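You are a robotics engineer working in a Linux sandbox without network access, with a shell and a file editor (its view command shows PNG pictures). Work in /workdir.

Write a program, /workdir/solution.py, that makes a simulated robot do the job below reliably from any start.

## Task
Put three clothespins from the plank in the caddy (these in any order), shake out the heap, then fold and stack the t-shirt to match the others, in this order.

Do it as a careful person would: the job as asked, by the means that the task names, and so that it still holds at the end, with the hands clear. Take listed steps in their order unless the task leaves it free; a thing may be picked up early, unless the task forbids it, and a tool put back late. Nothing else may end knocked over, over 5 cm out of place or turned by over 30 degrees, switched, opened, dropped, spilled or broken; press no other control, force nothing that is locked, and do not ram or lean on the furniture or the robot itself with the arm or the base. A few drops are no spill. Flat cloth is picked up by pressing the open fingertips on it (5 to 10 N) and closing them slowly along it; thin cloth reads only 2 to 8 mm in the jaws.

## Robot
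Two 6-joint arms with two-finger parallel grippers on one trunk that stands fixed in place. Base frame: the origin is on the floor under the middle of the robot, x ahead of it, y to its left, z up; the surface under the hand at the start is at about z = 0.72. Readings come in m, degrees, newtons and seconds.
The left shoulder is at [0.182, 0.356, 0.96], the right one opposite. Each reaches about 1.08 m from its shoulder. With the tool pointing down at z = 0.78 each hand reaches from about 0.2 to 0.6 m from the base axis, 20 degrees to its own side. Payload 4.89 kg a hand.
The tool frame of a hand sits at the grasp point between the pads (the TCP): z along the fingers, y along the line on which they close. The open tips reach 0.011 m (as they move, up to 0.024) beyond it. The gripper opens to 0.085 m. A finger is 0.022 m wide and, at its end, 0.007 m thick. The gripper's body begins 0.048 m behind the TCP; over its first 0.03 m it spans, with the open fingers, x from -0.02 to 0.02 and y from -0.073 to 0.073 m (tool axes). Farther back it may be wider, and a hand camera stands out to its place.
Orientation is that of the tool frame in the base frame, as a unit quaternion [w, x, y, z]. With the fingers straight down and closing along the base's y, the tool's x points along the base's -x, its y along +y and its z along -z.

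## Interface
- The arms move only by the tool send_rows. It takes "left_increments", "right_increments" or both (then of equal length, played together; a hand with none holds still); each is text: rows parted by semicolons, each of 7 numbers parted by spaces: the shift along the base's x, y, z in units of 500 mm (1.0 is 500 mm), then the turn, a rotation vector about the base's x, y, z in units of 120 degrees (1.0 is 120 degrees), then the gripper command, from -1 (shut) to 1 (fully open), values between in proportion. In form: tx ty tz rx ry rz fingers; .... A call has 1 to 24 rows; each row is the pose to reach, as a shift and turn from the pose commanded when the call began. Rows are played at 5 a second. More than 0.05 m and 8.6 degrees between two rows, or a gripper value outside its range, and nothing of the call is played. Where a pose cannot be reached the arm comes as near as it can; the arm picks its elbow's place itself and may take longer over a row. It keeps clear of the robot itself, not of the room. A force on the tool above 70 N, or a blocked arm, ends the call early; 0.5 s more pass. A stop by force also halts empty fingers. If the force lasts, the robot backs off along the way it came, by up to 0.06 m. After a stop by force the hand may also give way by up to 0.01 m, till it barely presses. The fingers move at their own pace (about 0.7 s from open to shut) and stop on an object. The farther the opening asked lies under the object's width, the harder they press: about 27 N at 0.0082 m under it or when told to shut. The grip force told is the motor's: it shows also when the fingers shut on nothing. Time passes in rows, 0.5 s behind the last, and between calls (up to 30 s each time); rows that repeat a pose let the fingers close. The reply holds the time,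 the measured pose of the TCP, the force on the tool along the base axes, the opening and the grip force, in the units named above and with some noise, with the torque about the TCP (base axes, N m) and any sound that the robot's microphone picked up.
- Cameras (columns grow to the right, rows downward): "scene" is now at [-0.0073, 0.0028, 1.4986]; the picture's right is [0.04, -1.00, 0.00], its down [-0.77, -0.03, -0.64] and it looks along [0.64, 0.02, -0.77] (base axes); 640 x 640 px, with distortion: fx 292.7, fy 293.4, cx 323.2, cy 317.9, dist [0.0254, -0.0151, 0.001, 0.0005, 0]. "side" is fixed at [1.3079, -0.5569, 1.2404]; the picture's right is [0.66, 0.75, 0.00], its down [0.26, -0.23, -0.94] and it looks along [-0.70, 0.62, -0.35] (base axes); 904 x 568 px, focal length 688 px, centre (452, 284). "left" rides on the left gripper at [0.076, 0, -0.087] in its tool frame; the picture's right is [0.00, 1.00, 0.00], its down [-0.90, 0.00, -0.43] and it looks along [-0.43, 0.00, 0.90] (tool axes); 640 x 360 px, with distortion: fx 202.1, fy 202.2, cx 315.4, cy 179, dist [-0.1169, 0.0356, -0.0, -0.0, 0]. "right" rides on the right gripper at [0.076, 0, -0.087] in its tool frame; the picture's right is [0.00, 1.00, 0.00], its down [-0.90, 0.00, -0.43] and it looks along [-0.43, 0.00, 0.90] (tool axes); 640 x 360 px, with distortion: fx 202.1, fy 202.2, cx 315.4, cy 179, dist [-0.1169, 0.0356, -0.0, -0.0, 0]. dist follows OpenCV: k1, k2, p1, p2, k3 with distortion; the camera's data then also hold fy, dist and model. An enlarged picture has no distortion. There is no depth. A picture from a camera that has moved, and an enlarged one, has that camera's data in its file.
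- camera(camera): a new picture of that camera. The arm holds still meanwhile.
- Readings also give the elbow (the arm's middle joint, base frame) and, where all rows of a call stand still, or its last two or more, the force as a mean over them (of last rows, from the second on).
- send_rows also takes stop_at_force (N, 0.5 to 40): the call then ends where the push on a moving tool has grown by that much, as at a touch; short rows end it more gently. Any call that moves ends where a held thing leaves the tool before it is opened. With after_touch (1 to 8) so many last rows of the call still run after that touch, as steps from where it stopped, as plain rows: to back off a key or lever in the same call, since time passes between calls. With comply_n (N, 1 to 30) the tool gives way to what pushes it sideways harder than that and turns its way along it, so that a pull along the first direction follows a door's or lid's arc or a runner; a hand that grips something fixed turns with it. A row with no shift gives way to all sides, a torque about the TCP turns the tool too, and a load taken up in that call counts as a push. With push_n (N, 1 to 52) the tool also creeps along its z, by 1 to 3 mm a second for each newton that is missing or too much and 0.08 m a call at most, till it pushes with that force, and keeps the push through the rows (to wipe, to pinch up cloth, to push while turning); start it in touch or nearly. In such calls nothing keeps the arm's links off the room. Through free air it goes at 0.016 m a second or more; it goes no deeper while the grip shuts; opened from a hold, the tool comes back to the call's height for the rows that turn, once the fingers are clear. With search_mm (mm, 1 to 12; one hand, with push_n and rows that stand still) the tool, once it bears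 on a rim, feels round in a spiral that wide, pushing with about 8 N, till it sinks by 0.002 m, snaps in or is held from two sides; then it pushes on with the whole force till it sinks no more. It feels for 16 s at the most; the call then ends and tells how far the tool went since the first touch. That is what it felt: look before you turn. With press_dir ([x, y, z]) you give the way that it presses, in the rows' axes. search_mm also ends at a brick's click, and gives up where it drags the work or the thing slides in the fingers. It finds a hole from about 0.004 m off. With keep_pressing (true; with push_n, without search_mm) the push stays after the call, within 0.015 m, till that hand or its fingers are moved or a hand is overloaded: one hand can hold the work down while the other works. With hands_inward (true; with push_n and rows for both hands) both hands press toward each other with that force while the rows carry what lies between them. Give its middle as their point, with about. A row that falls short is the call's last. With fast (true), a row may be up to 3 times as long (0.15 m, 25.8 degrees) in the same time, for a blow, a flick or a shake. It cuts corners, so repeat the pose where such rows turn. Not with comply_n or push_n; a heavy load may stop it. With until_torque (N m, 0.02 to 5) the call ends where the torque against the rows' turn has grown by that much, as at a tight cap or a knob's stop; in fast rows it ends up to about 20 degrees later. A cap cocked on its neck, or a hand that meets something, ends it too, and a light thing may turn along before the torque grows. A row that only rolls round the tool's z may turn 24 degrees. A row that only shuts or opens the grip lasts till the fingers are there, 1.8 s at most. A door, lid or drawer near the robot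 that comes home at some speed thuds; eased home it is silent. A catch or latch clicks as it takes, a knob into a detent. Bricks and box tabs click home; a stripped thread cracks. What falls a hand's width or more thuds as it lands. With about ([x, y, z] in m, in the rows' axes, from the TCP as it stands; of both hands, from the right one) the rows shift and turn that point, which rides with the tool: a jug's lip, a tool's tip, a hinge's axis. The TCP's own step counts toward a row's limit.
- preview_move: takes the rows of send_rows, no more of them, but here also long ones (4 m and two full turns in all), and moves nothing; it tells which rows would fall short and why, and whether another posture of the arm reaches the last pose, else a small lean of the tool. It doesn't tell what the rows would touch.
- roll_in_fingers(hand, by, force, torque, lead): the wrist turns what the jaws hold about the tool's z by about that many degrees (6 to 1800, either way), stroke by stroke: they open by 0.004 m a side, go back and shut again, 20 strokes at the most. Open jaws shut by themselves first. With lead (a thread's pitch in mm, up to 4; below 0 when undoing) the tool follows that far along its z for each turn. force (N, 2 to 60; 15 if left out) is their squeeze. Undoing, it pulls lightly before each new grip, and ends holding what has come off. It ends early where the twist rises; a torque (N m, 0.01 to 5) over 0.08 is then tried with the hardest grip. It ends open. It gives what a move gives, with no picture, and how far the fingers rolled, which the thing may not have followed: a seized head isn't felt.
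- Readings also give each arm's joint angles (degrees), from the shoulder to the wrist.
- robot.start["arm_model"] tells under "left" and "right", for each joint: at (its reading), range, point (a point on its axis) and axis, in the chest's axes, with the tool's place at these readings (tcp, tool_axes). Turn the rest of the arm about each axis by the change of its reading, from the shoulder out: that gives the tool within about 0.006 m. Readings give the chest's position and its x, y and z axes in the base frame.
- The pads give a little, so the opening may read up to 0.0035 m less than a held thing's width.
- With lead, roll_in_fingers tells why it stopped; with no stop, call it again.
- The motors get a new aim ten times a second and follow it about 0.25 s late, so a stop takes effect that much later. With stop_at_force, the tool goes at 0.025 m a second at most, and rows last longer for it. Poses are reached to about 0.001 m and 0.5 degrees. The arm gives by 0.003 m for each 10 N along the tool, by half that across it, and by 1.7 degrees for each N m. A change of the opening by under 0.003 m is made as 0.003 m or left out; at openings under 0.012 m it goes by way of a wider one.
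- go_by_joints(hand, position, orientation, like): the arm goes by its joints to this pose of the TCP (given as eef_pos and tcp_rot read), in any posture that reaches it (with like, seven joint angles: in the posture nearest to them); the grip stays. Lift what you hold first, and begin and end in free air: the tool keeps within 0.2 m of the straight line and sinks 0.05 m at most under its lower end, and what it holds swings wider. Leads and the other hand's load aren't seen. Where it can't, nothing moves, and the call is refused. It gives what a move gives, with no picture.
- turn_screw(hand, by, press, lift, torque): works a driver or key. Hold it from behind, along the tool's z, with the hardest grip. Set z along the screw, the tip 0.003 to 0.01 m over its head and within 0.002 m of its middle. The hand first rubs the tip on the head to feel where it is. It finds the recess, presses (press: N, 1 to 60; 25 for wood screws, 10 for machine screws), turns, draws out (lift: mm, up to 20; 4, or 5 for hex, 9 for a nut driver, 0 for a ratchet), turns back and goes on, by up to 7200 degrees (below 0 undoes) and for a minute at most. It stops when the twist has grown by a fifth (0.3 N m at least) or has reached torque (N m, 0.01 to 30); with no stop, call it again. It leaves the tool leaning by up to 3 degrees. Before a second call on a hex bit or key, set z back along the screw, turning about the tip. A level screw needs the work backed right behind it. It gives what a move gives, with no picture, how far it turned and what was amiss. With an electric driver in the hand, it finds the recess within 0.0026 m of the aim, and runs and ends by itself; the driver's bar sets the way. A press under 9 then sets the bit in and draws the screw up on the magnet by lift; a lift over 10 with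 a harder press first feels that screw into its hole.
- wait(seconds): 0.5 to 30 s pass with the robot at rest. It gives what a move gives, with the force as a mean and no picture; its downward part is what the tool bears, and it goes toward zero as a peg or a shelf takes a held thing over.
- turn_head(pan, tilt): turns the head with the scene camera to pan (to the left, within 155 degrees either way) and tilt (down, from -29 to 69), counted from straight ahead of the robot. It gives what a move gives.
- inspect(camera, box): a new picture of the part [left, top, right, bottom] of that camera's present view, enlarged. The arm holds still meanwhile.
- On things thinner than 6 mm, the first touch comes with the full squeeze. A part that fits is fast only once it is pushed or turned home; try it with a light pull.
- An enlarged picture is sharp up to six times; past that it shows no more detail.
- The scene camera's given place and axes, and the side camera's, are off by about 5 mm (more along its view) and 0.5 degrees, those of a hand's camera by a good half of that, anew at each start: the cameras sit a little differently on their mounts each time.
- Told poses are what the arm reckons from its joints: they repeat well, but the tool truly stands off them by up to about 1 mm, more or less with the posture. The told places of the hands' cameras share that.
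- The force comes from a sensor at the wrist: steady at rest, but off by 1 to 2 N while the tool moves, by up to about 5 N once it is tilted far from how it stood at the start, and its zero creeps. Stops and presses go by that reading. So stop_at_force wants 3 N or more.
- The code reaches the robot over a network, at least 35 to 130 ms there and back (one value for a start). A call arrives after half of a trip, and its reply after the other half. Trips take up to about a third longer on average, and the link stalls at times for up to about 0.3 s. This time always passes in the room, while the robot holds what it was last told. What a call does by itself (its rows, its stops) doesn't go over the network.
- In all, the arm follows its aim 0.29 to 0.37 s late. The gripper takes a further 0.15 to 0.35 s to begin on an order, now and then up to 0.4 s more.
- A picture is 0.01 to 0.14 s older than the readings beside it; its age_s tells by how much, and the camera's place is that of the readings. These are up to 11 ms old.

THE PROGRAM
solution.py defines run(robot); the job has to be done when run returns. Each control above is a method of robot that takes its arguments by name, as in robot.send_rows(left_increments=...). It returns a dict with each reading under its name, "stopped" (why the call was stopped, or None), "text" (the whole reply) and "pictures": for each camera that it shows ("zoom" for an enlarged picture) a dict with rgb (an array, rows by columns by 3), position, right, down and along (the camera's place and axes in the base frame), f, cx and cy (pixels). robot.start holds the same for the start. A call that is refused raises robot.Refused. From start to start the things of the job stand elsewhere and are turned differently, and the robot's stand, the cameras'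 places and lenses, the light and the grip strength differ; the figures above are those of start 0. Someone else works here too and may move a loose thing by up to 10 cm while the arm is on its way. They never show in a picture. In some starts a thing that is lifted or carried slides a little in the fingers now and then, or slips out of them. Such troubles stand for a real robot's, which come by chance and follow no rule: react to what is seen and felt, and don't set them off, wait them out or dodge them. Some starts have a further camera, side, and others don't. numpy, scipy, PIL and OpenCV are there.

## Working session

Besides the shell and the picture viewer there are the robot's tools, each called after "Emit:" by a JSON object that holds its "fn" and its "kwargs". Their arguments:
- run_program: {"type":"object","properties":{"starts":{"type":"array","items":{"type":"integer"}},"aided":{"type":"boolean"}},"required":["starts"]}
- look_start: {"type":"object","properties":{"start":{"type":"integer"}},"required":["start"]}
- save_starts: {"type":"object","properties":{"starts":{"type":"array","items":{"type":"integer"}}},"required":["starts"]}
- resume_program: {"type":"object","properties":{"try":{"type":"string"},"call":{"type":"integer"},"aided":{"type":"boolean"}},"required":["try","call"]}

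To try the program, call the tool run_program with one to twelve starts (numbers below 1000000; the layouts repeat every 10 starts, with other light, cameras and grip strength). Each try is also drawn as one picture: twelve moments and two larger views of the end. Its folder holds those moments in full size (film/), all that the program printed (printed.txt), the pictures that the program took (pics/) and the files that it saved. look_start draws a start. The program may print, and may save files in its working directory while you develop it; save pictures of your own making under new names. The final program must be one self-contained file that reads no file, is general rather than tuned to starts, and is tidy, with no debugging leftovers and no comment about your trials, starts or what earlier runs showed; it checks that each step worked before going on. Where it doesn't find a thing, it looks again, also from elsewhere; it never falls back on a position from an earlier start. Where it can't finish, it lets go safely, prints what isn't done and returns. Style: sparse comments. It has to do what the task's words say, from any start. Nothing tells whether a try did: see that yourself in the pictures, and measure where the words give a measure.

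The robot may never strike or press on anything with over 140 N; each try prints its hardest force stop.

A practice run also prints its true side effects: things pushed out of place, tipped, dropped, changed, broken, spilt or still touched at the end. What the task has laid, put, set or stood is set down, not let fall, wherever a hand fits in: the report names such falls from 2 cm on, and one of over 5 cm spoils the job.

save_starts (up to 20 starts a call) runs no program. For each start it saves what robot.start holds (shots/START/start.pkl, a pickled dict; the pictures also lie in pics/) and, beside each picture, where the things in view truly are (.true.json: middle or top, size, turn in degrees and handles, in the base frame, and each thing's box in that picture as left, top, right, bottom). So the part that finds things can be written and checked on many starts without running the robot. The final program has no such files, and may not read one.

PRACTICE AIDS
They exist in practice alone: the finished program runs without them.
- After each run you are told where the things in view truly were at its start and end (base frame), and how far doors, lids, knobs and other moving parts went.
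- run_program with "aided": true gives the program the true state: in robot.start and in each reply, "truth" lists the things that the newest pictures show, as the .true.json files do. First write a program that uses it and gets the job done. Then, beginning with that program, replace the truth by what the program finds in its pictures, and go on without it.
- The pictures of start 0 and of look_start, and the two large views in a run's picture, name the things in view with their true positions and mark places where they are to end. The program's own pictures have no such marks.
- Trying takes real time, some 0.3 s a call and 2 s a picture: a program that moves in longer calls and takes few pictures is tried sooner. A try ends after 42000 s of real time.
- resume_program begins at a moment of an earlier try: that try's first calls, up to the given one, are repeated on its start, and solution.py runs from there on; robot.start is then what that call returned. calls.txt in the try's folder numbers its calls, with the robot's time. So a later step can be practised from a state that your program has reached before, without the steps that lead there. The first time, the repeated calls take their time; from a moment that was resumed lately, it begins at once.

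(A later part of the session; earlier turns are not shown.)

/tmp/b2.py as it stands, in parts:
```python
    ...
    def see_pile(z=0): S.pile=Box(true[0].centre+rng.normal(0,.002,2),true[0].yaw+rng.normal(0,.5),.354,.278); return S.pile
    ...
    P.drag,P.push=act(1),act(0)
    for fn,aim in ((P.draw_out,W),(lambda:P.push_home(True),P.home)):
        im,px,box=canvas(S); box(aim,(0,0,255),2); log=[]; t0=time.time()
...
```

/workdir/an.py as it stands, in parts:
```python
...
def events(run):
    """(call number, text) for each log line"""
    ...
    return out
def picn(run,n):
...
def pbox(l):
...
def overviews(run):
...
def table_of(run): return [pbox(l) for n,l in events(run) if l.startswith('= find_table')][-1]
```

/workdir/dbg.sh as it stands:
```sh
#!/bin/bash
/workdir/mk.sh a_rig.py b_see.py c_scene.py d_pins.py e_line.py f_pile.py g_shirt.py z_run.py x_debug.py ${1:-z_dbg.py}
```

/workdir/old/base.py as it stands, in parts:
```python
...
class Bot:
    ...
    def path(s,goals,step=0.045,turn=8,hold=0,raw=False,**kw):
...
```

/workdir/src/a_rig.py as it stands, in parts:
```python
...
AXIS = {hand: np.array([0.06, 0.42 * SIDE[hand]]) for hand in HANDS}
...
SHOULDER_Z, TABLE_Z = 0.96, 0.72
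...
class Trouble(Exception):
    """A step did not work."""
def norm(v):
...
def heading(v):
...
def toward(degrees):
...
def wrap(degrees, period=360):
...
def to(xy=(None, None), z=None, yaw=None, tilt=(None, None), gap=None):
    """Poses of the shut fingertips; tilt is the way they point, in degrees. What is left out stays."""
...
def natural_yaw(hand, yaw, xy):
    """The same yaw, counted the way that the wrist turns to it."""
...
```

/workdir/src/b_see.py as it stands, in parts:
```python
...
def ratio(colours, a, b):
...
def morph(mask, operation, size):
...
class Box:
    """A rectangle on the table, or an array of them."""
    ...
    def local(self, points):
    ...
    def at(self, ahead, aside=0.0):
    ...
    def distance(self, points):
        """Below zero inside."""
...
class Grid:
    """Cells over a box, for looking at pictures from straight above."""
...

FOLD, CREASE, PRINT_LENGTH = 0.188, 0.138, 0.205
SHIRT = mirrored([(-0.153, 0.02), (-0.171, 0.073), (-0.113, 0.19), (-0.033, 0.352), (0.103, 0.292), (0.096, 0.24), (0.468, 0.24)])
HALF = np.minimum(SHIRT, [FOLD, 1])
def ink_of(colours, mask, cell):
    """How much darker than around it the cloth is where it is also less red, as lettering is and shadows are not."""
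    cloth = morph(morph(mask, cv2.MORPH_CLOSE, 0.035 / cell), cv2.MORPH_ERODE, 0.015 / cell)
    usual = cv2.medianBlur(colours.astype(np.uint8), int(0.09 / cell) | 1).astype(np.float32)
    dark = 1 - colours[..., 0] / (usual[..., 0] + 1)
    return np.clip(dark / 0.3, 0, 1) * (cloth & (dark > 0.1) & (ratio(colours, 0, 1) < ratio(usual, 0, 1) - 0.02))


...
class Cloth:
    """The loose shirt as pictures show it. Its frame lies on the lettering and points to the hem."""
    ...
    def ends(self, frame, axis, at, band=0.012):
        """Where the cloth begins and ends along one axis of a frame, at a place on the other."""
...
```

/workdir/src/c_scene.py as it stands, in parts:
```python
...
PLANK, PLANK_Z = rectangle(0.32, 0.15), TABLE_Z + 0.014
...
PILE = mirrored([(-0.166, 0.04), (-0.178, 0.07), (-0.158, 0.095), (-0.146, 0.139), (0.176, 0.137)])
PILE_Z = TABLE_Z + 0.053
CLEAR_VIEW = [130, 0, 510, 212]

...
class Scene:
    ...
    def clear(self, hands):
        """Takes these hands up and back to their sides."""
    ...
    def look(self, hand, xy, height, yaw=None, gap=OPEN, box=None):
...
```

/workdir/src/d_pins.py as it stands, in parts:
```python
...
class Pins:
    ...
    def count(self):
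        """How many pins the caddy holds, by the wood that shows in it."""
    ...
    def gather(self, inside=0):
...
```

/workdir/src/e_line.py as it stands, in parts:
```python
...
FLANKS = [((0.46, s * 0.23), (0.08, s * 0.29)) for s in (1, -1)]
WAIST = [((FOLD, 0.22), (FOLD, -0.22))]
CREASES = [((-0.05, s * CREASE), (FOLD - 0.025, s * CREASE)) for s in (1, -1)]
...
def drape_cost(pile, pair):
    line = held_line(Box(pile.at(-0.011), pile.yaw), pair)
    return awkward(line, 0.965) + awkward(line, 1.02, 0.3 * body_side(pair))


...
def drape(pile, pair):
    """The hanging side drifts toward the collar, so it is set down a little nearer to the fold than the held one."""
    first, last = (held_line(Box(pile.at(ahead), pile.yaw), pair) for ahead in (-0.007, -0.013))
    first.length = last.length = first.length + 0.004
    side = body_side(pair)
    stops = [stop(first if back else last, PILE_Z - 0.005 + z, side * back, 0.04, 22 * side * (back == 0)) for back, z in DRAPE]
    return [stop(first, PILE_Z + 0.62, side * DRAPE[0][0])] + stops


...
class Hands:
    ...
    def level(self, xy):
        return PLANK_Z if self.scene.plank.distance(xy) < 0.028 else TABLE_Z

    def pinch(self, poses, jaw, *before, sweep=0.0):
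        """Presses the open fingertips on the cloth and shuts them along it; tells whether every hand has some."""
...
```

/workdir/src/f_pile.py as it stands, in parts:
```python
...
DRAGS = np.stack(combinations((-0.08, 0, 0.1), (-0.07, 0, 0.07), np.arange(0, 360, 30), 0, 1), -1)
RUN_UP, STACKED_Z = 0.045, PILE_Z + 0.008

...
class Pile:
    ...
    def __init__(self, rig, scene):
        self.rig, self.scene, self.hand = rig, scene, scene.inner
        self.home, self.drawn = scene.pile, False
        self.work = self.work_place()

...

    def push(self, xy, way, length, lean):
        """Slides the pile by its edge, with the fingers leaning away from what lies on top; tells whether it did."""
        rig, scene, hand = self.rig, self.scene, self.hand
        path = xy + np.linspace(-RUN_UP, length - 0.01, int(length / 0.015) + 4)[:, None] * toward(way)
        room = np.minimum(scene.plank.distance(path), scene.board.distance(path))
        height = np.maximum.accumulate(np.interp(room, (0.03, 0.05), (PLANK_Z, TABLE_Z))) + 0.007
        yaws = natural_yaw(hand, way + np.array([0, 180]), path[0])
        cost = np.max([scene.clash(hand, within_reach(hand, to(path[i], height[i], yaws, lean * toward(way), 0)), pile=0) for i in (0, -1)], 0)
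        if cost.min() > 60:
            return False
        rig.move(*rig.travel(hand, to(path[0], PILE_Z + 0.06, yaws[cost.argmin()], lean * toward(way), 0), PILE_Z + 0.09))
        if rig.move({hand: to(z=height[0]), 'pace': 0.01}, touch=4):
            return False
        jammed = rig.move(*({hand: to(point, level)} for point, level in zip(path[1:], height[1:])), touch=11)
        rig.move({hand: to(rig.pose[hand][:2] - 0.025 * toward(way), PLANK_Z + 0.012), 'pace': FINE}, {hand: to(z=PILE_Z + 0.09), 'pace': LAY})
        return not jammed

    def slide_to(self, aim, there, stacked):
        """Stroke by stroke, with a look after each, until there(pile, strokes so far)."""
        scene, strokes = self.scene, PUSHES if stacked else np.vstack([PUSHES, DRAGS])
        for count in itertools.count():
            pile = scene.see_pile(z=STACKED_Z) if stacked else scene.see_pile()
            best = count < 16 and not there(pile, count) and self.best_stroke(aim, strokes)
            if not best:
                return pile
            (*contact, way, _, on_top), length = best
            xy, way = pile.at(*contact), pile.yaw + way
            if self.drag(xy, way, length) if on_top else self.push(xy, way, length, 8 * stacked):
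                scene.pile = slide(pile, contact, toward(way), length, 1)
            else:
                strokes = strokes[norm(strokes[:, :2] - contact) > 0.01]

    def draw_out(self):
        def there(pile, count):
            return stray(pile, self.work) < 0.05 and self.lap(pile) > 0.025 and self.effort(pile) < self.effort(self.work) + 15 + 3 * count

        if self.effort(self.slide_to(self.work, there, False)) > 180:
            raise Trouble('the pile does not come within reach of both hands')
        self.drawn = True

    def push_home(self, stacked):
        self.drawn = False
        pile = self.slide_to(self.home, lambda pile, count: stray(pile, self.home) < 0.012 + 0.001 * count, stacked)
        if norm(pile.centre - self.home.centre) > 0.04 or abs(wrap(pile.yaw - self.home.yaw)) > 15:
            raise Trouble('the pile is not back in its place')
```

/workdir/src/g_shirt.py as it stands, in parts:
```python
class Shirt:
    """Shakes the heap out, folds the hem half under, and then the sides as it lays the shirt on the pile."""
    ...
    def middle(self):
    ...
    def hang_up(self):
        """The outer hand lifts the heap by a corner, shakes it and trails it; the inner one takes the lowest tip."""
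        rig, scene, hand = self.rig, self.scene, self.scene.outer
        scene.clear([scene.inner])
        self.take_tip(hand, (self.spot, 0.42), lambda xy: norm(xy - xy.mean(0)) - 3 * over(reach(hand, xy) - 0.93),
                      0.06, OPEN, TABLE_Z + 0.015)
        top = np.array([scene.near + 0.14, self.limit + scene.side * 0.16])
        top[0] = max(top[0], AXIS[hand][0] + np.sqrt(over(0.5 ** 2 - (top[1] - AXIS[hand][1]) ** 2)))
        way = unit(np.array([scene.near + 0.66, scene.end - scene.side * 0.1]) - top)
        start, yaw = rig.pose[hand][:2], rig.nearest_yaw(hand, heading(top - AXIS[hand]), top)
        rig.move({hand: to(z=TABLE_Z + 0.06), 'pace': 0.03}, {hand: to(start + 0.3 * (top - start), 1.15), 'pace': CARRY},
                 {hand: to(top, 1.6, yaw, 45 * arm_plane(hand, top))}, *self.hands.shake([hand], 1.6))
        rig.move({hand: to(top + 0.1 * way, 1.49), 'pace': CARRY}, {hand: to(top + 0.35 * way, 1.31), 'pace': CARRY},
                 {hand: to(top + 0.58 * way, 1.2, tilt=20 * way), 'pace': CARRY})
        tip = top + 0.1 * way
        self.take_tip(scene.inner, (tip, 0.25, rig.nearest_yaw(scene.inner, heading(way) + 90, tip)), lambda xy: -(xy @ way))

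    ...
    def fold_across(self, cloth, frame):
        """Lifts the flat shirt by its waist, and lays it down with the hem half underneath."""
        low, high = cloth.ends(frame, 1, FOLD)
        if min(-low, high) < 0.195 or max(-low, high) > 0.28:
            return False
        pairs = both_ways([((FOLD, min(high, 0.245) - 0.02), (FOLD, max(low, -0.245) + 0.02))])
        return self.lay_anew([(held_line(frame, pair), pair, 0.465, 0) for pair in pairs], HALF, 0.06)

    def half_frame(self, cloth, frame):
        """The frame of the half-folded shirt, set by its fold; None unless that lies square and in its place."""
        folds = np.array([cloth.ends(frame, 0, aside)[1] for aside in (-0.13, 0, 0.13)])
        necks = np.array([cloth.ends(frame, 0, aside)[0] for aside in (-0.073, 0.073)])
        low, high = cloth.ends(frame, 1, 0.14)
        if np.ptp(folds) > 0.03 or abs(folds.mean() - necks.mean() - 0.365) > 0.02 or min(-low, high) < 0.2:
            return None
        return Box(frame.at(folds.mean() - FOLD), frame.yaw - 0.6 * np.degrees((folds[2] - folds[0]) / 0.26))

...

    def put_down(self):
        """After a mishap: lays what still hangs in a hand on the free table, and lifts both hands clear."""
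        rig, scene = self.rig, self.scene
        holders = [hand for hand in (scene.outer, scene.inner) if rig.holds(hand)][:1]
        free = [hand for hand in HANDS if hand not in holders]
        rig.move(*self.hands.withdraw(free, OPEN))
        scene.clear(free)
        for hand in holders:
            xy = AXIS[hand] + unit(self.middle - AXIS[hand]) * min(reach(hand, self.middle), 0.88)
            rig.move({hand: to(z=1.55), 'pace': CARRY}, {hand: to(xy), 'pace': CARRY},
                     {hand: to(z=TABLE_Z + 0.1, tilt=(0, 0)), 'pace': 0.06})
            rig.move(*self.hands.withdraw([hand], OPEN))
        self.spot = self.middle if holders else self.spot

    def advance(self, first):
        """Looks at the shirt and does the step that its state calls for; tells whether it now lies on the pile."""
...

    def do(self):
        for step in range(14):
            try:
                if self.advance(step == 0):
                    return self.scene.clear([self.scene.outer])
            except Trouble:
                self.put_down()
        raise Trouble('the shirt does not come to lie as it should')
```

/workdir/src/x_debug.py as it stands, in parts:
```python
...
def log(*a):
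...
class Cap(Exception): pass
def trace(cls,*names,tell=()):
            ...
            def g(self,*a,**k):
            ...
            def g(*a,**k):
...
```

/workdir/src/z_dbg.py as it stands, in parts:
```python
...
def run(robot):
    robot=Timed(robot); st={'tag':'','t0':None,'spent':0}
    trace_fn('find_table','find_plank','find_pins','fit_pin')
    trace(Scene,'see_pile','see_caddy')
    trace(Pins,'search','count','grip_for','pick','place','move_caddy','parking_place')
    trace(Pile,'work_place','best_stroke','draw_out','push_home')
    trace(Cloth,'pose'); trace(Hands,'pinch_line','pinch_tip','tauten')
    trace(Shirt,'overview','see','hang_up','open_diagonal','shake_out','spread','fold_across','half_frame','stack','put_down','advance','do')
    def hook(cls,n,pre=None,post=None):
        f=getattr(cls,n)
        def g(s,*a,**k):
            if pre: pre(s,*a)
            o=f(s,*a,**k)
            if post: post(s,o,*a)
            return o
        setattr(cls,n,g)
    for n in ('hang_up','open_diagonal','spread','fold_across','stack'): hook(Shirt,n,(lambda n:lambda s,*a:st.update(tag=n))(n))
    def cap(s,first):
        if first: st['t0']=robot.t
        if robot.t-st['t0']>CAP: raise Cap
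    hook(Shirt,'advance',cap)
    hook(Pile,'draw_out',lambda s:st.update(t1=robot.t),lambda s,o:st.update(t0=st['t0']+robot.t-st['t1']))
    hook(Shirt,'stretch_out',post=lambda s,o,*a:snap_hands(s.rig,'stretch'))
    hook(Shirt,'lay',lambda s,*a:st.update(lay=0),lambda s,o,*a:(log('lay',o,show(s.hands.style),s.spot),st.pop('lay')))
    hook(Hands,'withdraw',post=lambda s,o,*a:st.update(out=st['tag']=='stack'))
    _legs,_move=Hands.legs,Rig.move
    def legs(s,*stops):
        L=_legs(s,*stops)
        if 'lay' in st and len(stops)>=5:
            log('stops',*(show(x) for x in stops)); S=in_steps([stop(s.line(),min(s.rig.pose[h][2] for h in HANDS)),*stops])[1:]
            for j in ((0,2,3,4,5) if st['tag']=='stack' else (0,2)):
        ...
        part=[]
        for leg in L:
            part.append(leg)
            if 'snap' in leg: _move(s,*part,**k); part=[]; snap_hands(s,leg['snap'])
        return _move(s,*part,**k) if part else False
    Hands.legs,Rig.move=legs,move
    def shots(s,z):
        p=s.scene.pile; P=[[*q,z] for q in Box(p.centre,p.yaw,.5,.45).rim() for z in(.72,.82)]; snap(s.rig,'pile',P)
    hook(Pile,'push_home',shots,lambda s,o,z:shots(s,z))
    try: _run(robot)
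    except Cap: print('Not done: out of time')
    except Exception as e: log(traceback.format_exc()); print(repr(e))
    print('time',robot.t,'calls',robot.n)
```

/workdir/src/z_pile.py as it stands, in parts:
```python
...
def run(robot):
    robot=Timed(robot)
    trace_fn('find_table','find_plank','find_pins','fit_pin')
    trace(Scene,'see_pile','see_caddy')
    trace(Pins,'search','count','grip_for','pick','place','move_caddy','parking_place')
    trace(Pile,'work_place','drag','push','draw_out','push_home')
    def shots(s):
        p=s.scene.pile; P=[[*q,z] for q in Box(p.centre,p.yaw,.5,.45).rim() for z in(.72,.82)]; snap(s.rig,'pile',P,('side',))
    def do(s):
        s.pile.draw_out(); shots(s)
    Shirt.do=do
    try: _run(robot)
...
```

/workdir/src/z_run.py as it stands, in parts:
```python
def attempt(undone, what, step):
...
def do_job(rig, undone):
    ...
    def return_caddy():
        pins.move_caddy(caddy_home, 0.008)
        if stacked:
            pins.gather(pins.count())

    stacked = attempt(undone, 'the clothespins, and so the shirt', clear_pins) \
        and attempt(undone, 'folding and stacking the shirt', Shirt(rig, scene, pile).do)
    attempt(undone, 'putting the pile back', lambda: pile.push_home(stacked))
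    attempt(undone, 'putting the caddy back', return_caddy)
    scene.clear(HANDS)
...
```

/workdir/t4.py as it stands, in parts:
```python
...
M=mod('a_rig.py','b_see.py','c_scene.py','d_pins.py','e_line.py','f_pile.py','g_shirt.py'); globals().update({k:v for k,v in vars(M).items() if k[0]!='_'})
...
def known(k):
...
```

View /workdir/v/m.jpg

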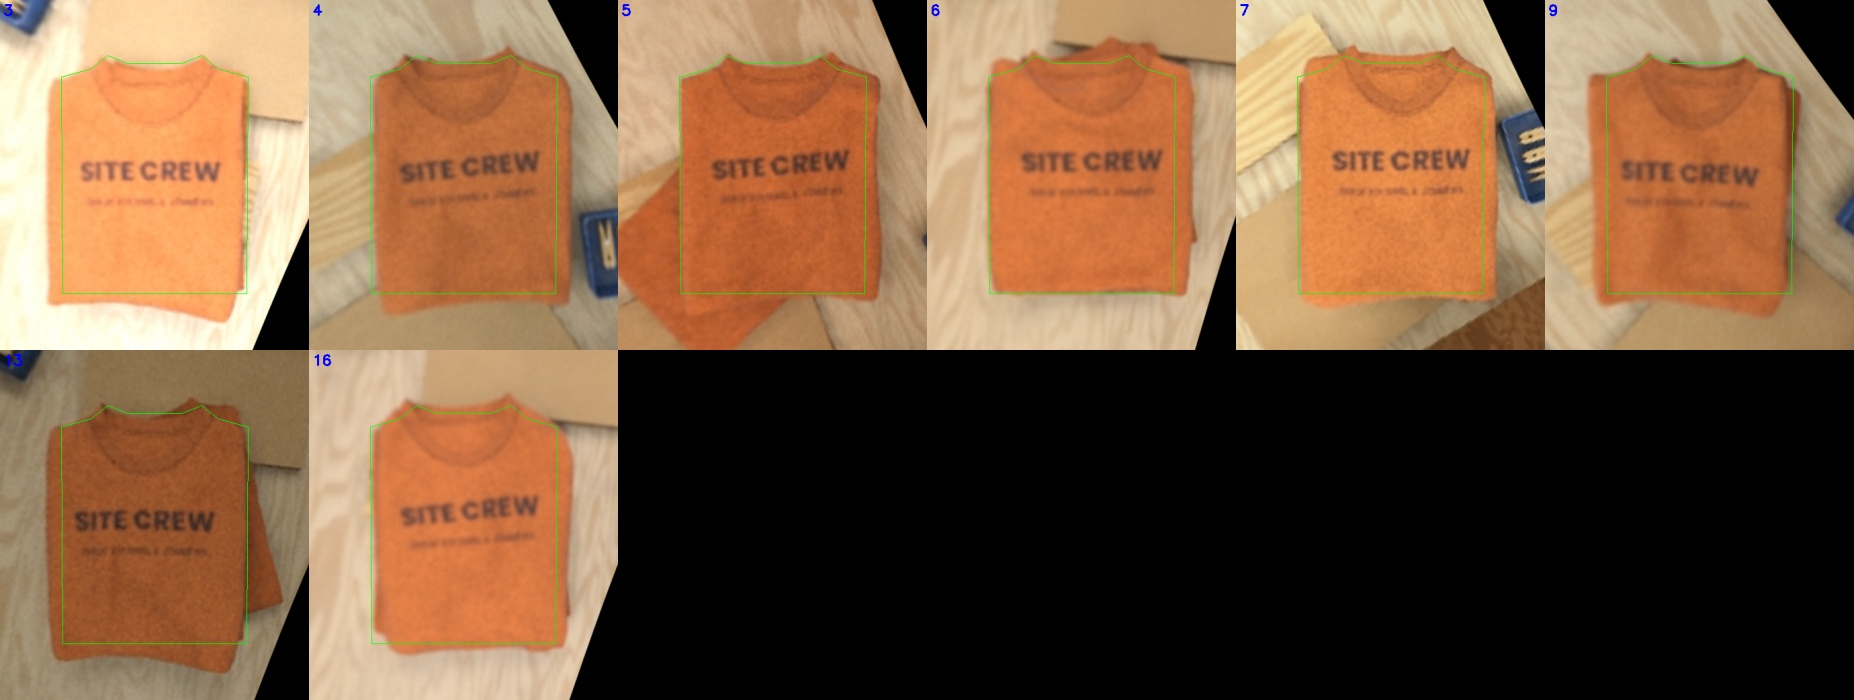

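```bash
cd /workdir && python3 - <<'E'
def rep(a,b,n=1):
    global s
    assert s.count(a)==n,(a,s.count(a))
    s=s.replace(a,b)
p='src/g_shirt.py'; s=open(p).read()
rep("top = np.array([scene.near + 0.14, self.limit + scene.side * 0.16])","top = np.array([scene.near + 0.14, scene.side * min(scene.side * self.limit + 0.16, 0.04)])")
rep('''        low, high = cloth.ends(frame, 1, FOLD)
''','''        low, high = cloth.ends(frame, 1, WAISTLINE)
''')
rep("[((FOLD, min(high, 0.245) - 0.02), (FOLD, max(low, -0.245) + 0.02))]","[((WAISTLINE, min(high, 0.245) - 0.02), (WAISTLINE, max(low, -0.245) + 0.02))]")
rep('''        if np.ptp(folds) > 0.03 or abs(folds.mean() - necks.mean() - 0.365) > 0.02 or min(-low, high) < 0.2:
            return None
        return Box(frame.at(folds.mean() - FOLD), frame.yaw''','''        excess = folds.mean() - necks.mean() - np.ptp(HALF[:, 0])
        if np.ptp(folds) > 0.03 or not -0.016 < excess < 0.022 or min(-low, high) < 0.2:
            return None
        return Box(frame.at(folds.mean() - FOLD - excess / 2), frame.yaw''')
rep('''    def put_down(self):''','''    def lies_neatly(self):
        """Whether nothing sticks out of the pile, and the lettering is square in its middle."""
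        scene, pile = self.scene, self.scene.pile
        cloth = Cloth(Grid(pile, 0.003, 0.15), [scene.look(scene.inner, pile.centre, 0.44)], STACKED_Z)
        chest = cloth.chest or Box(pile.at(CHEST), pile.yaw)
        square = norm(chest.centre - pile.at(CHEST)) < 0.025 and abs(wrap(chest.yaw - pile.yaw, 180)) < 8
        return square and pile.distance(cloth.points).max() < 0.028

    def take_off(self):
        """Lifts the shirt off the pile again, to begin anew."""
        hand, xy = self.scene.inner, self.scene.pile.at(-0.06)
        if not any(self.hands.pinch({hand: to(xy, yaw=heading(xy - AXIS[hand]), tilt=(0, 0))}, 0.06) for _ in range(3)):
            raise Trouble('the shirt lies untidily on the pile')
        self.pile.loaded = False
        self.put_down()

    def put_down(self):''')
i=s.index('    def do(self)')
s=s[:i]+'''    def fold(self):
        for step in range(14):
            try:
                if self.advance(step == 0):
                    return self.scene.clear([self.scene.outer])
            except Trouble:
                self.put_down()
        raise Trouble('the shirt does not come to lie as it should')

    def do(self):
        for again in range(3):
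            if again:
                self.take_off()
            self.fold()
            self.pile.loaded = True
            self.pile.push_home()
            if self.lies_neatly():
                return
        raise Trouble('the shirt lies untidily on the pile')


'''
open(p,'w').write(s)

p='src/e_line.py'; s=open(p).read()
rep("WAIST = [((FOLD, 0.22), (FOLD, -0.22))]","WAIST = [((WAISTLINE, 0.22), (WAISTLINE, -0.22))]")
rep("Box(pile.at(-0.011), pile.yaw)","Box(pile.at(CHEST), pile.yaw)")
rep("Box(pile.at(ahead), pile.yaw), pair) for ahead in (-0.007, -0.013))","Box(pile.at(CHEST + ahead), pile.yaw), pair) for ahead in (0.004, -0.002))")
rep('''        return PLANK_Z if self.scene.plank.distance(xy) < 0.028 else TABLE_Z''','''        if self.scene.pile.distance(xy) < -0.05:
            return STACKED_Z
        return PLANK_Z if self.scene.plank.distance(xy) < 0.028 else TABLE_Z''')
open(p,'w').write(s)

p='src/b_see.py'; s=open(p).read()
rep("FOLD, CREASE, PRINT_LENGTH = 0.188, 0.138, 0.205","WAISTLINE, FOLD, CREASE, PRINT_LENGTH = 0.183, 0.188, 0.138, 0.205")
open(p,'w').write(s)

p='src/c_scene.py'; s=open(p).read()
rep("PILE_Z = TABLE_Z + 0.053\n","PILE_Z, STACKED_Z, CHEST = TABLE_Z + 0.053, TABLE_Z + 0.061, -0.011\n")
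open(p,'w').write(s)

p='src/f_pile.py'; s=open(p).read()
rep("RUN_UP, STACKED_Z = 0.045, PILE_Z + 0.008","RUN_UP = 0.045")
rep("self.home, self.drawn = scene.pile, False","self.home, self.drawn, self.loaded = scene.pile, False, False")
rep("def push(self, xy, way, length, lean):","def push(self, xy, way, length):")
rep("        yaws = natural_yaw(hand, way + np.array([0, 180]), path[0])\n","        yaws, tilt = natural_yaw(hand, way + np.array([0, 180]), path[0]), 8 * self.loaded * toward(way)\n")
rep("lean * toward(way), 0)","tilt, 0)",2)
rep("def slide_to(self, aim, there, stacked):","def slide_to(self, aim, there):")
rep("PUSHES if stacked else","PUSHES if self.loaded else")
rep("scene.see_pile(z=STACKED_Z) if stacked else","scene.see_pile(z=STACKED_Z) if self.loaded else")
rep("self.push(xy, way, length, 8 * stacked)","self.push(xy, way, length)")
rep("self.slide_to(self.work, there, False)","self.slide_to(self.work, there)")
rep("def push_home(self, stacked):","def push_home(self):")
rep("0.001 * count, stacked)","0.001 * count)")
open(p,'w').write(s)

p='src/z_run.py'; s=open(p).read()
rep('''        if stacked:
            pins.gather(pins.count())

    stacked = attempt(undone, 'the clothespins, and so the shirt', clear_pins) \\
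        and attempt(undone, 'folding and stacking the shirt', Shirt(rig, scene, pile).do)
    attempt(undone, 'putting the pile back', lambda: pile.push_home(stacked))
''','''        if gathered:
            pins.gather(pins.count())

    gathered = attempt(undone, 'the clothespins, and so the shirt', clear_pins)
    if gathered and not attempt(undone, 'folding and stacking the shirt', Shirt(rig, scene, pile).do):
        attempt(undone, 'putting the pile back', pile.push_home)
''')
open(p,'w').write(s)
E
sed -i 's/(lambda:P.push_home(True),P.home)/(lambda:(setattr(P,"loaded",True),P.push_home()),P.home)/' /tmp/b2.py
cat > /tmp/a5.py <<'E'
exec(open('/workdir/an.py').read())
def ink2(colours, mask, cell):
    cloth = morph(morph(mask, cv2.MORPH_CLOSE, 0.035 / cell), cv2.MORPH_ERODE, 0.015 / cell)
    usual = cv2.medianBlur(colours.astype(np.uint8), int(0.09 / cell) | 1).astype(np.float32)
    dark = 1 - colours[..., 0] / (usual[..., 0] + 1)
    return np.clip(dark / 0.3, 0, 1) * (cloth & (dark > 0.1) & (ratio(colours, 0, 2) < ratio(usual, 0, 2) - 0.08))
old=M.ink_of; sc=[]
_m=Grid.match
def m(s,*a,**k): o=_m(s,*a,**k); sc.append(o[1]); return o
Grid.match=m
for k in sys.argv[2:]:
    run='%s_start%s'%(sys.argv[1],k); T=table_of(run); g=Grid(T,.003,.01); ev=events(run); out=[]
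    P=known(int(k)%10).pile
    for tag,ps,l in overviews(run):
        r=[]
        for f in (old,ink2):
            M.ink_of=f; c=Cloth(g,ps,TABLE_Z+.006,P.distance(g.xy)>.04); r.append(sc[-1])
        out.append('%s %.2f/%.2f'%(tag[:6],*r))
    nb,B=[(n,pbox(l)) for n,l in ev if l.startswith('< see_pile')][-1]; r=[]
    for f in (old,ink2):
        M.ink_of=f; c=Cloth(Grid(B,.003,.15),[picn(run,nb)],STACKED_Z); r.append(sc[-1])
    print(k,' '.join(out),'| pile %.2f/%.2f'%tuple(r),c.chest and B.local(c.chest.centre),'out %.3f'%B.distance(c.points).max())
E
python3 /tmp/a5.py 016 0 1 2 3 4 5 6 7 8 9 13 16
```

```text
0 start 0.07/0.09 hang_u 0.60/0.61 spread 0.64/0.66 fold_a 0.69/0.70 spread 0.81/0.83 fold_a 0.69/0.69 | pile 0.61/0.64 [-0.014  0.002] out 0.037
1 start 0.05/0.06 hang_u 0.61/0.65 fold_a 0.66/0.71 | pile 0.54/0.60 [-0.008  0.   ] out -0.008
2 start 0.05/0.06 put_do 0.06/0.13 put_do 0.12/0.14 put_do 0.13/0.15 put_do 0.17/0.18 put_do 0.02/0.03 | pile 0.30/0.57 [-0.009 -0.005] out -0.000
3 start 0.07/0.09 hang_u 0.53/0.63 fold_a 0.61/0.64 draw_o 0.61/0.64 | pile 0.35/0.57 [-0.018  0.017] out 0.027
4 start 0.02/0.03 hang_u 0.65/0.64 fold_a 0.71/0.71 draw_o 0.71/0.72 | pile 0.65/0.66 [-0.005  0.003] out 0.036
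5 start 0.01/0.02 hang_u 0.79/0.81 fold_a 0.78/0.81 draw_o 0.78/0.80 | pile 0.66/0.67 [-0.016 -0.009] out 0.150
6 start 0.04/0.05 hang_u 0.73/0.73 spread 0.77/0.78 fold_a 0.74/0.75 draw_o 0.73/0.74 | pile 0.66/0.65 [-0.029 -0.012] out 0.033
7 start 0.02/0.03 hang_u 0.72/0.75 fold_a 0.70/0.74 spread 0.73/0.76 fold_a 0.70/0.72 draw_o 0.71/0.73 | pile 0.64/0.66 [-0.008  0.008] out 0.036
8 start 0.01/0.02 hang_u 0.67/0.71 fold_a 0.63/0.67 spread 0.75/0.79 fold_a 0.65/0.71 spread 0.69/0.71 | pile 0.47/0.58 [-0.012 -0.004] out -0.003
9 start 0.02/0.03 hang_u 0.72/0.73 fold_a 0.72/0.74 draw_o 0.73/0.74 | pile 0.65/0.66 [-0.019 -0.013] out 0.030
13 start 0.11/0.11 hang_u 0.07/0.08 hang_u 0.78/0.79 fold_a 0.68/0.69 draw_o 0.68/0.68 | pile 0.61/0.65 [-0.01  -0.001] out 0.049
16 start 0.01/0.02 hang_u 0.60/0.59 fold_a 0.61/0.61 draw_o 0.63/0.62 | pile 0.66/0.66 [-0.023 -0.005] out 0.024
```

```bash
cd /workdir && python3 - <<'E'
def rep(a,b,n=1):
    global s
    assert s.count(a)==n,(a,s.count(a))
    s=s.replace(a,b)
p='src/b_see.py'; s=open(p).read()
rep("(ratio(colours, 0, 1) < ratio(usual, 0, 1) - 0.02)","(ratio(colours, 0, 2) < ratio(usual, 0, 2) - 0.08)")
open(p,'w').write(s)
p='src/z_pile.py'; s=open(p).read()
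rep("s.pile.draw_out(); shots(s)","s.pile.draw_out(); shots(s); s.pile.loaded=True; s.pile.push_home(); log('neat',s.lies_neatly())")
rep("'grip_for','pick'","'grip_for','draw_clear','pick'")
open(p,'w').write(s)
p='src/z_dbg.py'; s=open(p).read()
rep("CAP=190","CAP=400")
rep("'grip_for','pick'","'grip_for','draw_clear','pick'")
rep("trace(Pile,'work_place','best_stroke','draw_out','push_home')","trace(Pile,'work_place','drag','push','draw_out','push_home')")
rep("'advance','do')","'advance','lies_neatly','take_off','do')")
rep("if first: st['t0']=robot.t","if st['t0'] is None: st['t0']=robot.t")
rep("def shots(s,z):","def shots(s):")
rep("lambda s,o,z:shots(s,z))","lambda s,o:shots(s))")
rep("    hook(Pile,'draw_out',lambda s:st.update(t1=robot.t),lambda s,o:st.update(t0=st['t0']+robot.t-st['t1']))\n","    for n in ('draw_out','push_home'): hook(Pile,n,lambda s:st.update(t1=robot.t),lambda s,o:st.update(t0=(st['t0'] or 0)+robot.t-st['t1']))\n")
open(p,'w').write(s)
E
./dbg.sh; cat mock4.py | head -60; OMP_NUM_THREADS=1 timeout 500 python3 mock4.py 0 2 6 2>&1 | tail -20; ./dbg.sh z_pile.py
```

```text
import sys,os; sys.path.insert(0,'/workdir')
import t4,mock,numpy as np
def go(k):
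    m=mock.load(); R=mock.Mock(k); K=t4.known(k); B=m.Box; st={'stage':'heap','poly':np.array(t4.L[k][0])+m.toward(np.arange(0,360,40))*.14,'chest':None}; plans={}
    def init(s,rig):
        s.__dict__.update({n:B(v.centre,v.yaw,v.length,v.width) if hasattr(v,'yaw') else v for n,v in K.__dict__.items()}); s.rig=rig; s.clear(m.HANDS)
    m.Scene.__init__=init
    def see_pile(s,*a,**k): s.look(s.inner,s.pile.centre,.44); return s.pile
    def see_caddy(s,**k): s.look(s.inner,s.caddy.centre,.2); return s.caddy
    m.Scene.see_pile,m.Scene.see_caddy=see_pile,see_caddy
    m.Pins.search=m.Pins.gather=lambda s,*a:None; m.Pins.count=lambda s:3
    mv=m.Rig.move
    def move(s,*L,**kw):
        o=mv(s,*L,**kw); return o or (R.tag=='drag' and 'touch' in kw)
    m.Rig.move=move
    def see(sh,pictures,z=0):
        S,rig=sh.scene,sh.rig; c=m.Cloth.__new__(m.Cloth); c.grid=g=sh.grid; s=R.tag; pose=rig.pose; pl=st['poly']; c.chest=st['chest']
        if s=='hang_up' and rig.holds(S.outer):
            w=m.unit(pose[S.outer][4:6]); e=pose[S.outer][:2]; pl=np.array([e-.47*w,e-.2*w+.08*m.left_of(w),e-.2*w-.08*m.left_of(w)])
        if s=='open_diagonal':
            a=pose[S.inner][:2]; pl=np.array([a,a+[0,S.side*.7],a+[.44,S.side*.3]]); c.chest=B(a,0.) if k%2 else None
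        c.mask=m.inward(pl,g.xy)>0; c.points=g.xy[c.mask]; return c
    m.Shirt.see=see
    for cls,n in [(m.Shirt,n) for n in ('hang_up','open_diagonal','fold_across','spread','stack')]+[(m.Pile,'drag'),(m.Pile,'push'),(m.Pins,'move_caddy')]:
        def mk(f,n):
            def g(*a): R.tag=n; return f(*a)
            return g
        setattr(cls,n,mk(getattr(cls,n),n))
    lay=m.Shirt.lay
    def lay_(s,plans,shape=None,jaw=None):
        o=lay(s,plans,shape,jaw)
        if o and shape is not None:
            f=min((p[3] for p in plans),key=lambda f:m.norm(f.at(.13 if shape is m.SHIRT else .02)-s.spot)); st.update(poly=f.at(*shape.T),chest=f); R.tag='flat'
        return o
    m.Shirt.lay=lay_
    ta=m.Hands.tauten; m.Hands.tauten=lambda s,line,z,most: ta(s,line,z,.7 if most>.72 else .5)
    m.run(R)
os.makedirs('/tmp/mock',exist_ok=True); os.chdir('/tmp/mock')
for k in sys.argv[1:]:
    os.system('rm -f /tmp/mock/*'); print('start',k); go(int(k)); os.system("grep -c '^< best_stroke' log.txt; grep -A30 Traceback log.txt")
        call 61 stack {'clear': ((0.015), 6, 6, 11)}
        call 62 stack {'clear': ((0.015), 6, 6, 1)}
        call 64 stack {'mast left': (0.08)}
        call 65 stack {'mast left': (0.04)}
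        call 66 stack {'mast left': (0.06)}
        call 67 stack {'mast left': (0.07)}
        call 107 hang_up {'mast left': (0.08)}
        call 127 fold_across {'j6 right': -172}
        call 128 fold_across {'j6 right': -172, 'clear': ((0.032), 6, 1, 5)}
        call 171 stack {'mast left': (0.05)}
        call 172 stack {'mast left': (0.06)}
        call 173 stack {'mast left': (0.08)}
        call 218 hang_up {'mast left': (0.08)}
        call 238 fold_across {'j6 right': -172}
        call 239 fold_across {'j6 right': -172, 'clear': ((0.032), 6, 1, 5)}
        call 277 stack {'mast left': (0.04)}
        call 278 stack {'mast left': (0.05)}
        call 279 stack {'mast left': (0.07)}
Not done: folding and stacking the shirt (the shirt lies untidily on the pile)
time 700.5000000000003 calls 477
```

Emit:
{"fn": "run_program", "kwargs": {"starts": [30,31,42,33,46,38,21,35], "aided": true}}

```text
start 30: the program ran to its end; ended at 315 s after 144 calls; force stops 0; side effects: none; picture: runs/020_start30/film.png
truly, at the start (base frame, m): clothespin middle [0.734, 0.301, 0.728], turned -76.0 degrees; peg tub top [0.521, 0.262, 0.724], turned -140.0 degrees; clothespin middle [0.834, 0.469, 0.742], turned -104.0 degrees; clothespin middle [0.934, 0.444, 0.742], turned 33.0 degrees; orange t-shirt middle [0.668, -0.204, 0.764], its own corners (two of the hem, then the upper outer ends) [[0.751, -0.159, 0.724], [0.666, -0.226, 0.722], [0.692, -0.054, 0.732], [0.755, -0.232, 0.721]], the middle of its top edge [0.554, -0.218, 0.724], 12% lying open; caddy middle [0.521, 0.262, 0.742], turned -140.0 degrees
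truly, at the end (base frame, m): clothespin middle [0.493, 0.285, 0.732], turned 41.0 degrees; peg tub top [0.51, 0.264, 0.724], turned -140.0 degrees; clothespin middle [0.529, 0.235, 0.732], turned 41.0 degrees; clothespin middle [0.512, 0.261, 0.732], turned -140.0 degrees; orange t-shirt middle [0.668, -0.204, 0.764], its own corners (two of the hem, then the upper outer ends) [[0.751, -0.159, 0.724], [0.666, -0.226, 0.722], [0.692, -0.054, 0.732], [0.755, -0.232, 0.721]], the middle of its top edge [0.554, -0.218, 0.724], 12% lying open
The pins are in the caddy and the shirt is on its pile.
time 314.9 calls 144

start 31: the program ran to its end; ended at 288 s after 149 calls; force stops 0; side effects: none; picture: runs/020_start31/film.png
truly, at the start (base frame, m): clothespin middle [0.789, 0.293, 0.742], turned 89.0 degrees; peg tub top [0.489, 0.235, 0.724], turned 23.0 degrees; clothespin middle [0.968, 0.325, 0.728], turned -77.0 degrees; clothespin middle [0.875, 0.389, 0.729], turned 176.0 degrees; orange t-shirt middle [0.589, -0.317, 0.764], its own corners (two of the hem, then the upper outer ends) [[0.677, -0.282, 0.724], [0.585, -0.339, 0.722], [0.628, -0.171, 0.732], [0.673, -0.354, 0.721]], the middle of its top edge [0.474, -0.32, 0.724], 12% lying open; routing template middle [0.52, 0.96, 0.909], turned -90.0 degrees; painted trim middle [0.67, 0.96, 0.909], turned -90.0 degrees
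truly, at the end (base frame, m): clothespin middle [0.466, 0.272, 0.733], turned -157.0 degrees; peg tub top [0.48, 0.234, 0.724], turned 23.0 degrees; clothespin middle [0.49, 0.207, 0.732], turned 25.0 degrees; clothespin middle [0.479, 0.24, 0.732], turned 24.0 degrees; orange t-shirt middle [0.589, -0.317, 0.764], its own corners (two of the hem, then the upper outer ends) [[0.677, -0.282, 0.724], [0.585, -0.339, 0.722], [0.628, -0.171, 0.732], [0.673, -0.354, 0.721]], the middle of its top edge [0.474, -0.32, 0.724], 12% lying open
The pins are in the caddy and the shirt is on its pile.
time 287.7 calls 149

start 42: the program ran to its end; ended at 239 s after 131 calls; force stops 0; side effects: crew pile was pushed out of place; picture: runs/020_start42/film.png
truly, at the start (base frame, m): clothespin middle [0.796, -0.028, 0.742], turned 90.0 degrees; peg tub top [0.593, -0.027, 0.736], turned 172.0 degrees; clothespin middle [0.953, -0.016, 0.736], turned -4.0 degrees; clothespin middle [0.693, -0.163, 0.728], turned -152.0 degrees; orange t-shirt middle [0.626, -0.714, 0.764], its own corners (two of the hem, then the upper outer ends) [[0.72, -0.718, 0.724], [0.613, -0.731, 0.722], [0.723, -0.597, 0.732], [0.686, -0.782, 0.721]], the middle of its top edge [0.521, -0.667, 0.724], 12% lying open; routing template middle [0.57, 0.61, 0.909], turned -90.0 degrees; painted trim middle [0.72, 0.61, 0.909], turned -90.0 degrees
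truly, at the end (base frame, m): clothespin middle [0.589, -0.06, 0.744], turned 171.0 degrees; peg tub top [0.589, -0.028, 0.735], turned 169.0 degrees; clothespin middle [0.595, 0.0, 0.744], turned 166.0 degrees; clothespin middle [0.577, -0.026, 0.742], turned -12.0 degrees; orange t-shirt middle [0.626, -0.714, 0.764], its own corners (two of the hem, then the upper outer ends) [[0.72, -0.718, 0.724], [0.613, -0.731, 0.722], [0.723, -0.597, 0.732], [0.686, -0.782, 0.721]], the middle of its top edge [0.521, -0.667, 0.724], 12% lying open; routing template middle [0.57, 0.61, 0.909], turned -90.0 degrees
Not done: folding and stacking the shirt (the pile is not back in its place); putting the pile back (the pile is not back in its place)
time 239.1 calls 131

start 33: the program ran to its end; ended at 365 s after 174 calls; force stops 0; side effects: crew pile was pushed out of place; shirt board was pushed out of place; picture: runs/020_start33/film.png
truly, at the start (base frame, m): clothespin middle [0.579, -0.501, 0.742], turned 66.0 degrees; peg tub top [0.655, -0.36, 0.724], turned -108.0 degrees; clothespin middle [0.528, -0.391, 0.728], turned 105.0 degrees; clothespin middle [0.716, -0.582, 0.739], turned -31.0 degrees; orange t-shirt middle [0.785, 0.112, 0.764], its own corners (two of the hem, then the upper outer ends) [[0.697, 0.078, 0.724], [0.789, 0.134, 0.722], [0.744, -0.034, 0.732], [0.702, 0.15, 0.721]], the middle of its top edge [0.9, 0.113, 0.724], 12% lying open; plank middle [0.545, -0.52, 0.727], turned -90.0 degrees; caddy middle [0.655, -0.36, 0.742], turned -108.0 degrees; folded orange t-shirt middle [0.508, -0.81, 0.763], turned -87.0 degrees; folded orange t-shirt middle [0.525, -0.814, 0.743], turned -89.0 degrees; shirt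 board middle [0.516, -0.813, 0.727], turned -88.0 degrees
truly, at the end (base frame, m): clothespin middle [0.64, -0.391, 0.739], turned 157.0 degrees; peg tub top [0.651, -0.359, 0.731], turned -113.0 degrees; clothespin middle [0.657, -0.332, 0.739], turned -23.0 degrees; clothespin middle [0.645, -0.36, 0.739], turned 157.0 degrees; orange t-shirt middle [0.785, 0.112, 0.764], its own corners (two of the hem, then the upper outer ends) [[0.697, 0.078, 0.724], [0.789, 0.134, 0.722], [0.744, -0.034, 0.732], [0.702, 0.15, 0.721]], the middle of its top edge [0.9, 0.113, 0.724], 12% lying open
The pins are in the caddy and the shirt is on its pile.
time 364.7 calls 174

start 46: the program ran to its end; ended at 378 s after 200 calls; force stops 0; side effects: none; picture: runs/020_start46/film.png
truly, at the start (base frame, m): clothespin middle [0.311, -0.368, 0.728], turned 148.0 degrees; peg tub top [0.835, -0.808, 0.724], turned 100.0 degrees; clothespin middle [0.326, -0.452, 0.728], turned 164.0 degrees; clothespin middle [0.551, -0.615, 0.742], turned -89.0 degrees; orange t-shirt middle [0.784, 0.017, 0.764], its own corners (two of the hem, then the upper outer ends) [[0.692, 0.039, 0.724], [0.8, 0.032, 0.722], [0.668, -0.08, 0.732], [0.738, 0.095, 0.721]], the middle of its top edge [0.879, -0.048, 0.724], 12% lying open; plank middle [0.581, -0.614, 0.727], turned -89.0 degrees
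truly, at the end (base frame, m): clothespin middle [0.811, -0.767, 0.732], turned -170.0 degrees; peg tub top [0.82, -0.797, 0.724], turned 98.0 degrees; clothespin middle [0.816, -0.833, 0.732], turned 8.0 degrees; clothespin middle [0.809, -0.803, 0.732], turned -172.0 degrees; orange t-shirt middle [0.784, 0.017, 0.764], its own corners (two of the hem, then the upper outer ends) [[0.692, 0.039, 0.724], [0.8, 0.032, 0.722], [0.668, -0.08, 0.732], [0.738, 0.095, 0.721]], the middle of its top edge [0.879, -0.048, 0.724], 12% lying open
The pins are in the caddy and the shirt is on its pile.
time 377.5 calls 200

start 38: the program ran to its end; ended at 300 s after 145 calls; force stops 0; side effects: none; picture: runs/020_start38/film.png
truly, at the start (base frame, m): clothespin middle [1.018, 0.379, 0.729], turned -94.0 degrees; peg tub top [0.458, 0.45, 0.724], turned -15.0 degrees; clothespin middle [0.862, 0.458, 0.742], turned 105.0 degrees; clothespin middle [0.888, 0.24, 0.728], turned -157.0 degrees; orange t-shirt middle [0.693, -0.237, 0.764], its own corners (two of the hem, then the upper outer ends) [[0.788, -0.236, 0.724], [0.681, -0.256, 0.722], [0.783, -0.115, 0.732], [0.757, -0.302, 0.721]], the middle of its top edge [0.586, -0.198, 0.724], 12% lying open; caddy middle [0.458, 0.45, 0.742], turned -15.0 degrees
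truly, at the end (base frame, m): clothespin middle [0.426, 0.46, 0.732], turned -105.0 degrees; peg tub top [0.453, 0.446, 0.724], turned -15.0 degrees; clothespin middle [0.487, 0.435, 0.732], turned -105.0 degrees; clothespin middle [0.458, 0.449, 0.733], turned 75.0 degrees; orange t-shirt middle [0.693, -0.237, 0.764], its own corners (two of the hem, then the upper outer ends) [[0.788, -0.236, 0.724], [0.681, -0.256, 0.722], [0.783, -0.115, 0.732], [0.757, -0.302, 0.721]], the middle of its top edge [0.586, -0.198, 0.724], 12% lying open
The pins are in the caddy and the shirt is on its pile.
time 299.6 calls 145

start 21: the program ran to its end; ended at 337 s after 179 calls; force stops 0; side effects: none; picture: runs/020_start21/film.png
truly, at the start (base frame, m): clothespin middle [0.789, 0.293, 0.742], turned 89.0 degrees; peg tub top [0.489, 0.235, 0.724], turned 23.0 degrees; clothespin middle [0.968, 0.325, 0.728], turned -77.0 degrees; clothespin middle [0.875, 0.389, 0.729], turned 176.0 degrees; orange t-shirt middle [0.589, -0.317, 0.764], its own corners (two of the hem, then the upper outer ends) [[0.677, -0.282, 0.724], [0.585, -0.339, 0.722], [0.628, -0.171, 0.732], [0.673, -0.354, 0.721]], the middle of its top edge [0.474, -0.32, 0.724], 12% lying open; caddy middle [0.489, 0.235, 0.742], turned 23.0 degrees; plank middle [0.759, 0.293, 0.727], turned 89.0 degrees
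truly, at the end (base frame, m): clothespin middle [0.47, 0.255, 0.733], turned -155.0 degrees; peg tub top [0.48, 0.231, 0.724], turned 23.0 degrees; clothespin middle [0.493, 0.199, 0.732], turned -160.0 degrees; clothespin middle [0.484, 0.228, 0.732], turned -157.0 degrees; orange t-shirt middle [0.589, -0.317, 0.764], its own corners (two of the hem, then the upper outer ends) [[0.677, -0.282, 0.724], [0.585, -0.339, 0.722], [0.628, -0.171, 0.732], [0.673, -0.354, 0.721]], the middle of its top edge [0.474, -0.32, 0.724], 12% lying open
The pins are in the caddy and the shirt is on its pile.
time 336.5 calls 179

start 35: the program ran to its end; ended at 323 s after 153 calls; force stops 0; side effects: none; picture: runs/020_start35/film.png
truly, at the start (base frame, m): clothespin middle [1.087, 0.194, 0.728], turned 175.0 degrees; peg tub top [0.701, 0.302, 0.737], turned 126.0 degrees; clothespin middle [0.873, 0.238, 0.728], turned -36.0 degrees; clothespin middle [0.88, 0.38, 0.742], turned 89.0 degrees; orange t-shirt middle [0.586, -0.268, 0.764], its own corners (two of the hem, then the upper outer ends) [[0.679, -0.284, 0.724], [0.571, -0.284, 0.722], [0.697, -0.164, 0.732], [0.637, -0.344, 0.721]], the middle of its top edge [0.487, -0.209, 0.724], 12% lying open; caddy middle [0.701, 0.299, 0.755], turned 126.0 degrees; plank middle [0.85, 0.38, 0.727], turned 89.0 degrees; folded orange t-shirt middle [0.931, 0.637, 0.763], turned 87.0 degrees; folded orange t-shirt middle [0.915, 0.649, 0.743], turned 85.0 degrees
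truly, at the end (base frame, m): clothespin middle [0.674, 0.322, 0.748], turned 32.0 degrees; peg tub top [0.702, 0.301, 0.737], turned 123.0 degrees; clothespin middle [0.714, 0.282, 0.742], turned -148.0 degrees; clothespin middle [0.7, 0.301, 0.745], turned 33.0 degrees; orange t-shirt middle [0.586, -0.268, 0.764], its own corners (two of the hem, then the upper outer ends) [[0.679, -0.284, 0.724], [0.571, -0.284, 0.722], [0.697, -0.164, 0.732], [0.637, -0.344, 0.721]], the middle of its top edge [0.487, -0.209, 0.724], 12% lying open
Not done: folding and stacking the shirt (the pile is not back in its place)
time 323.0 calls 153
```

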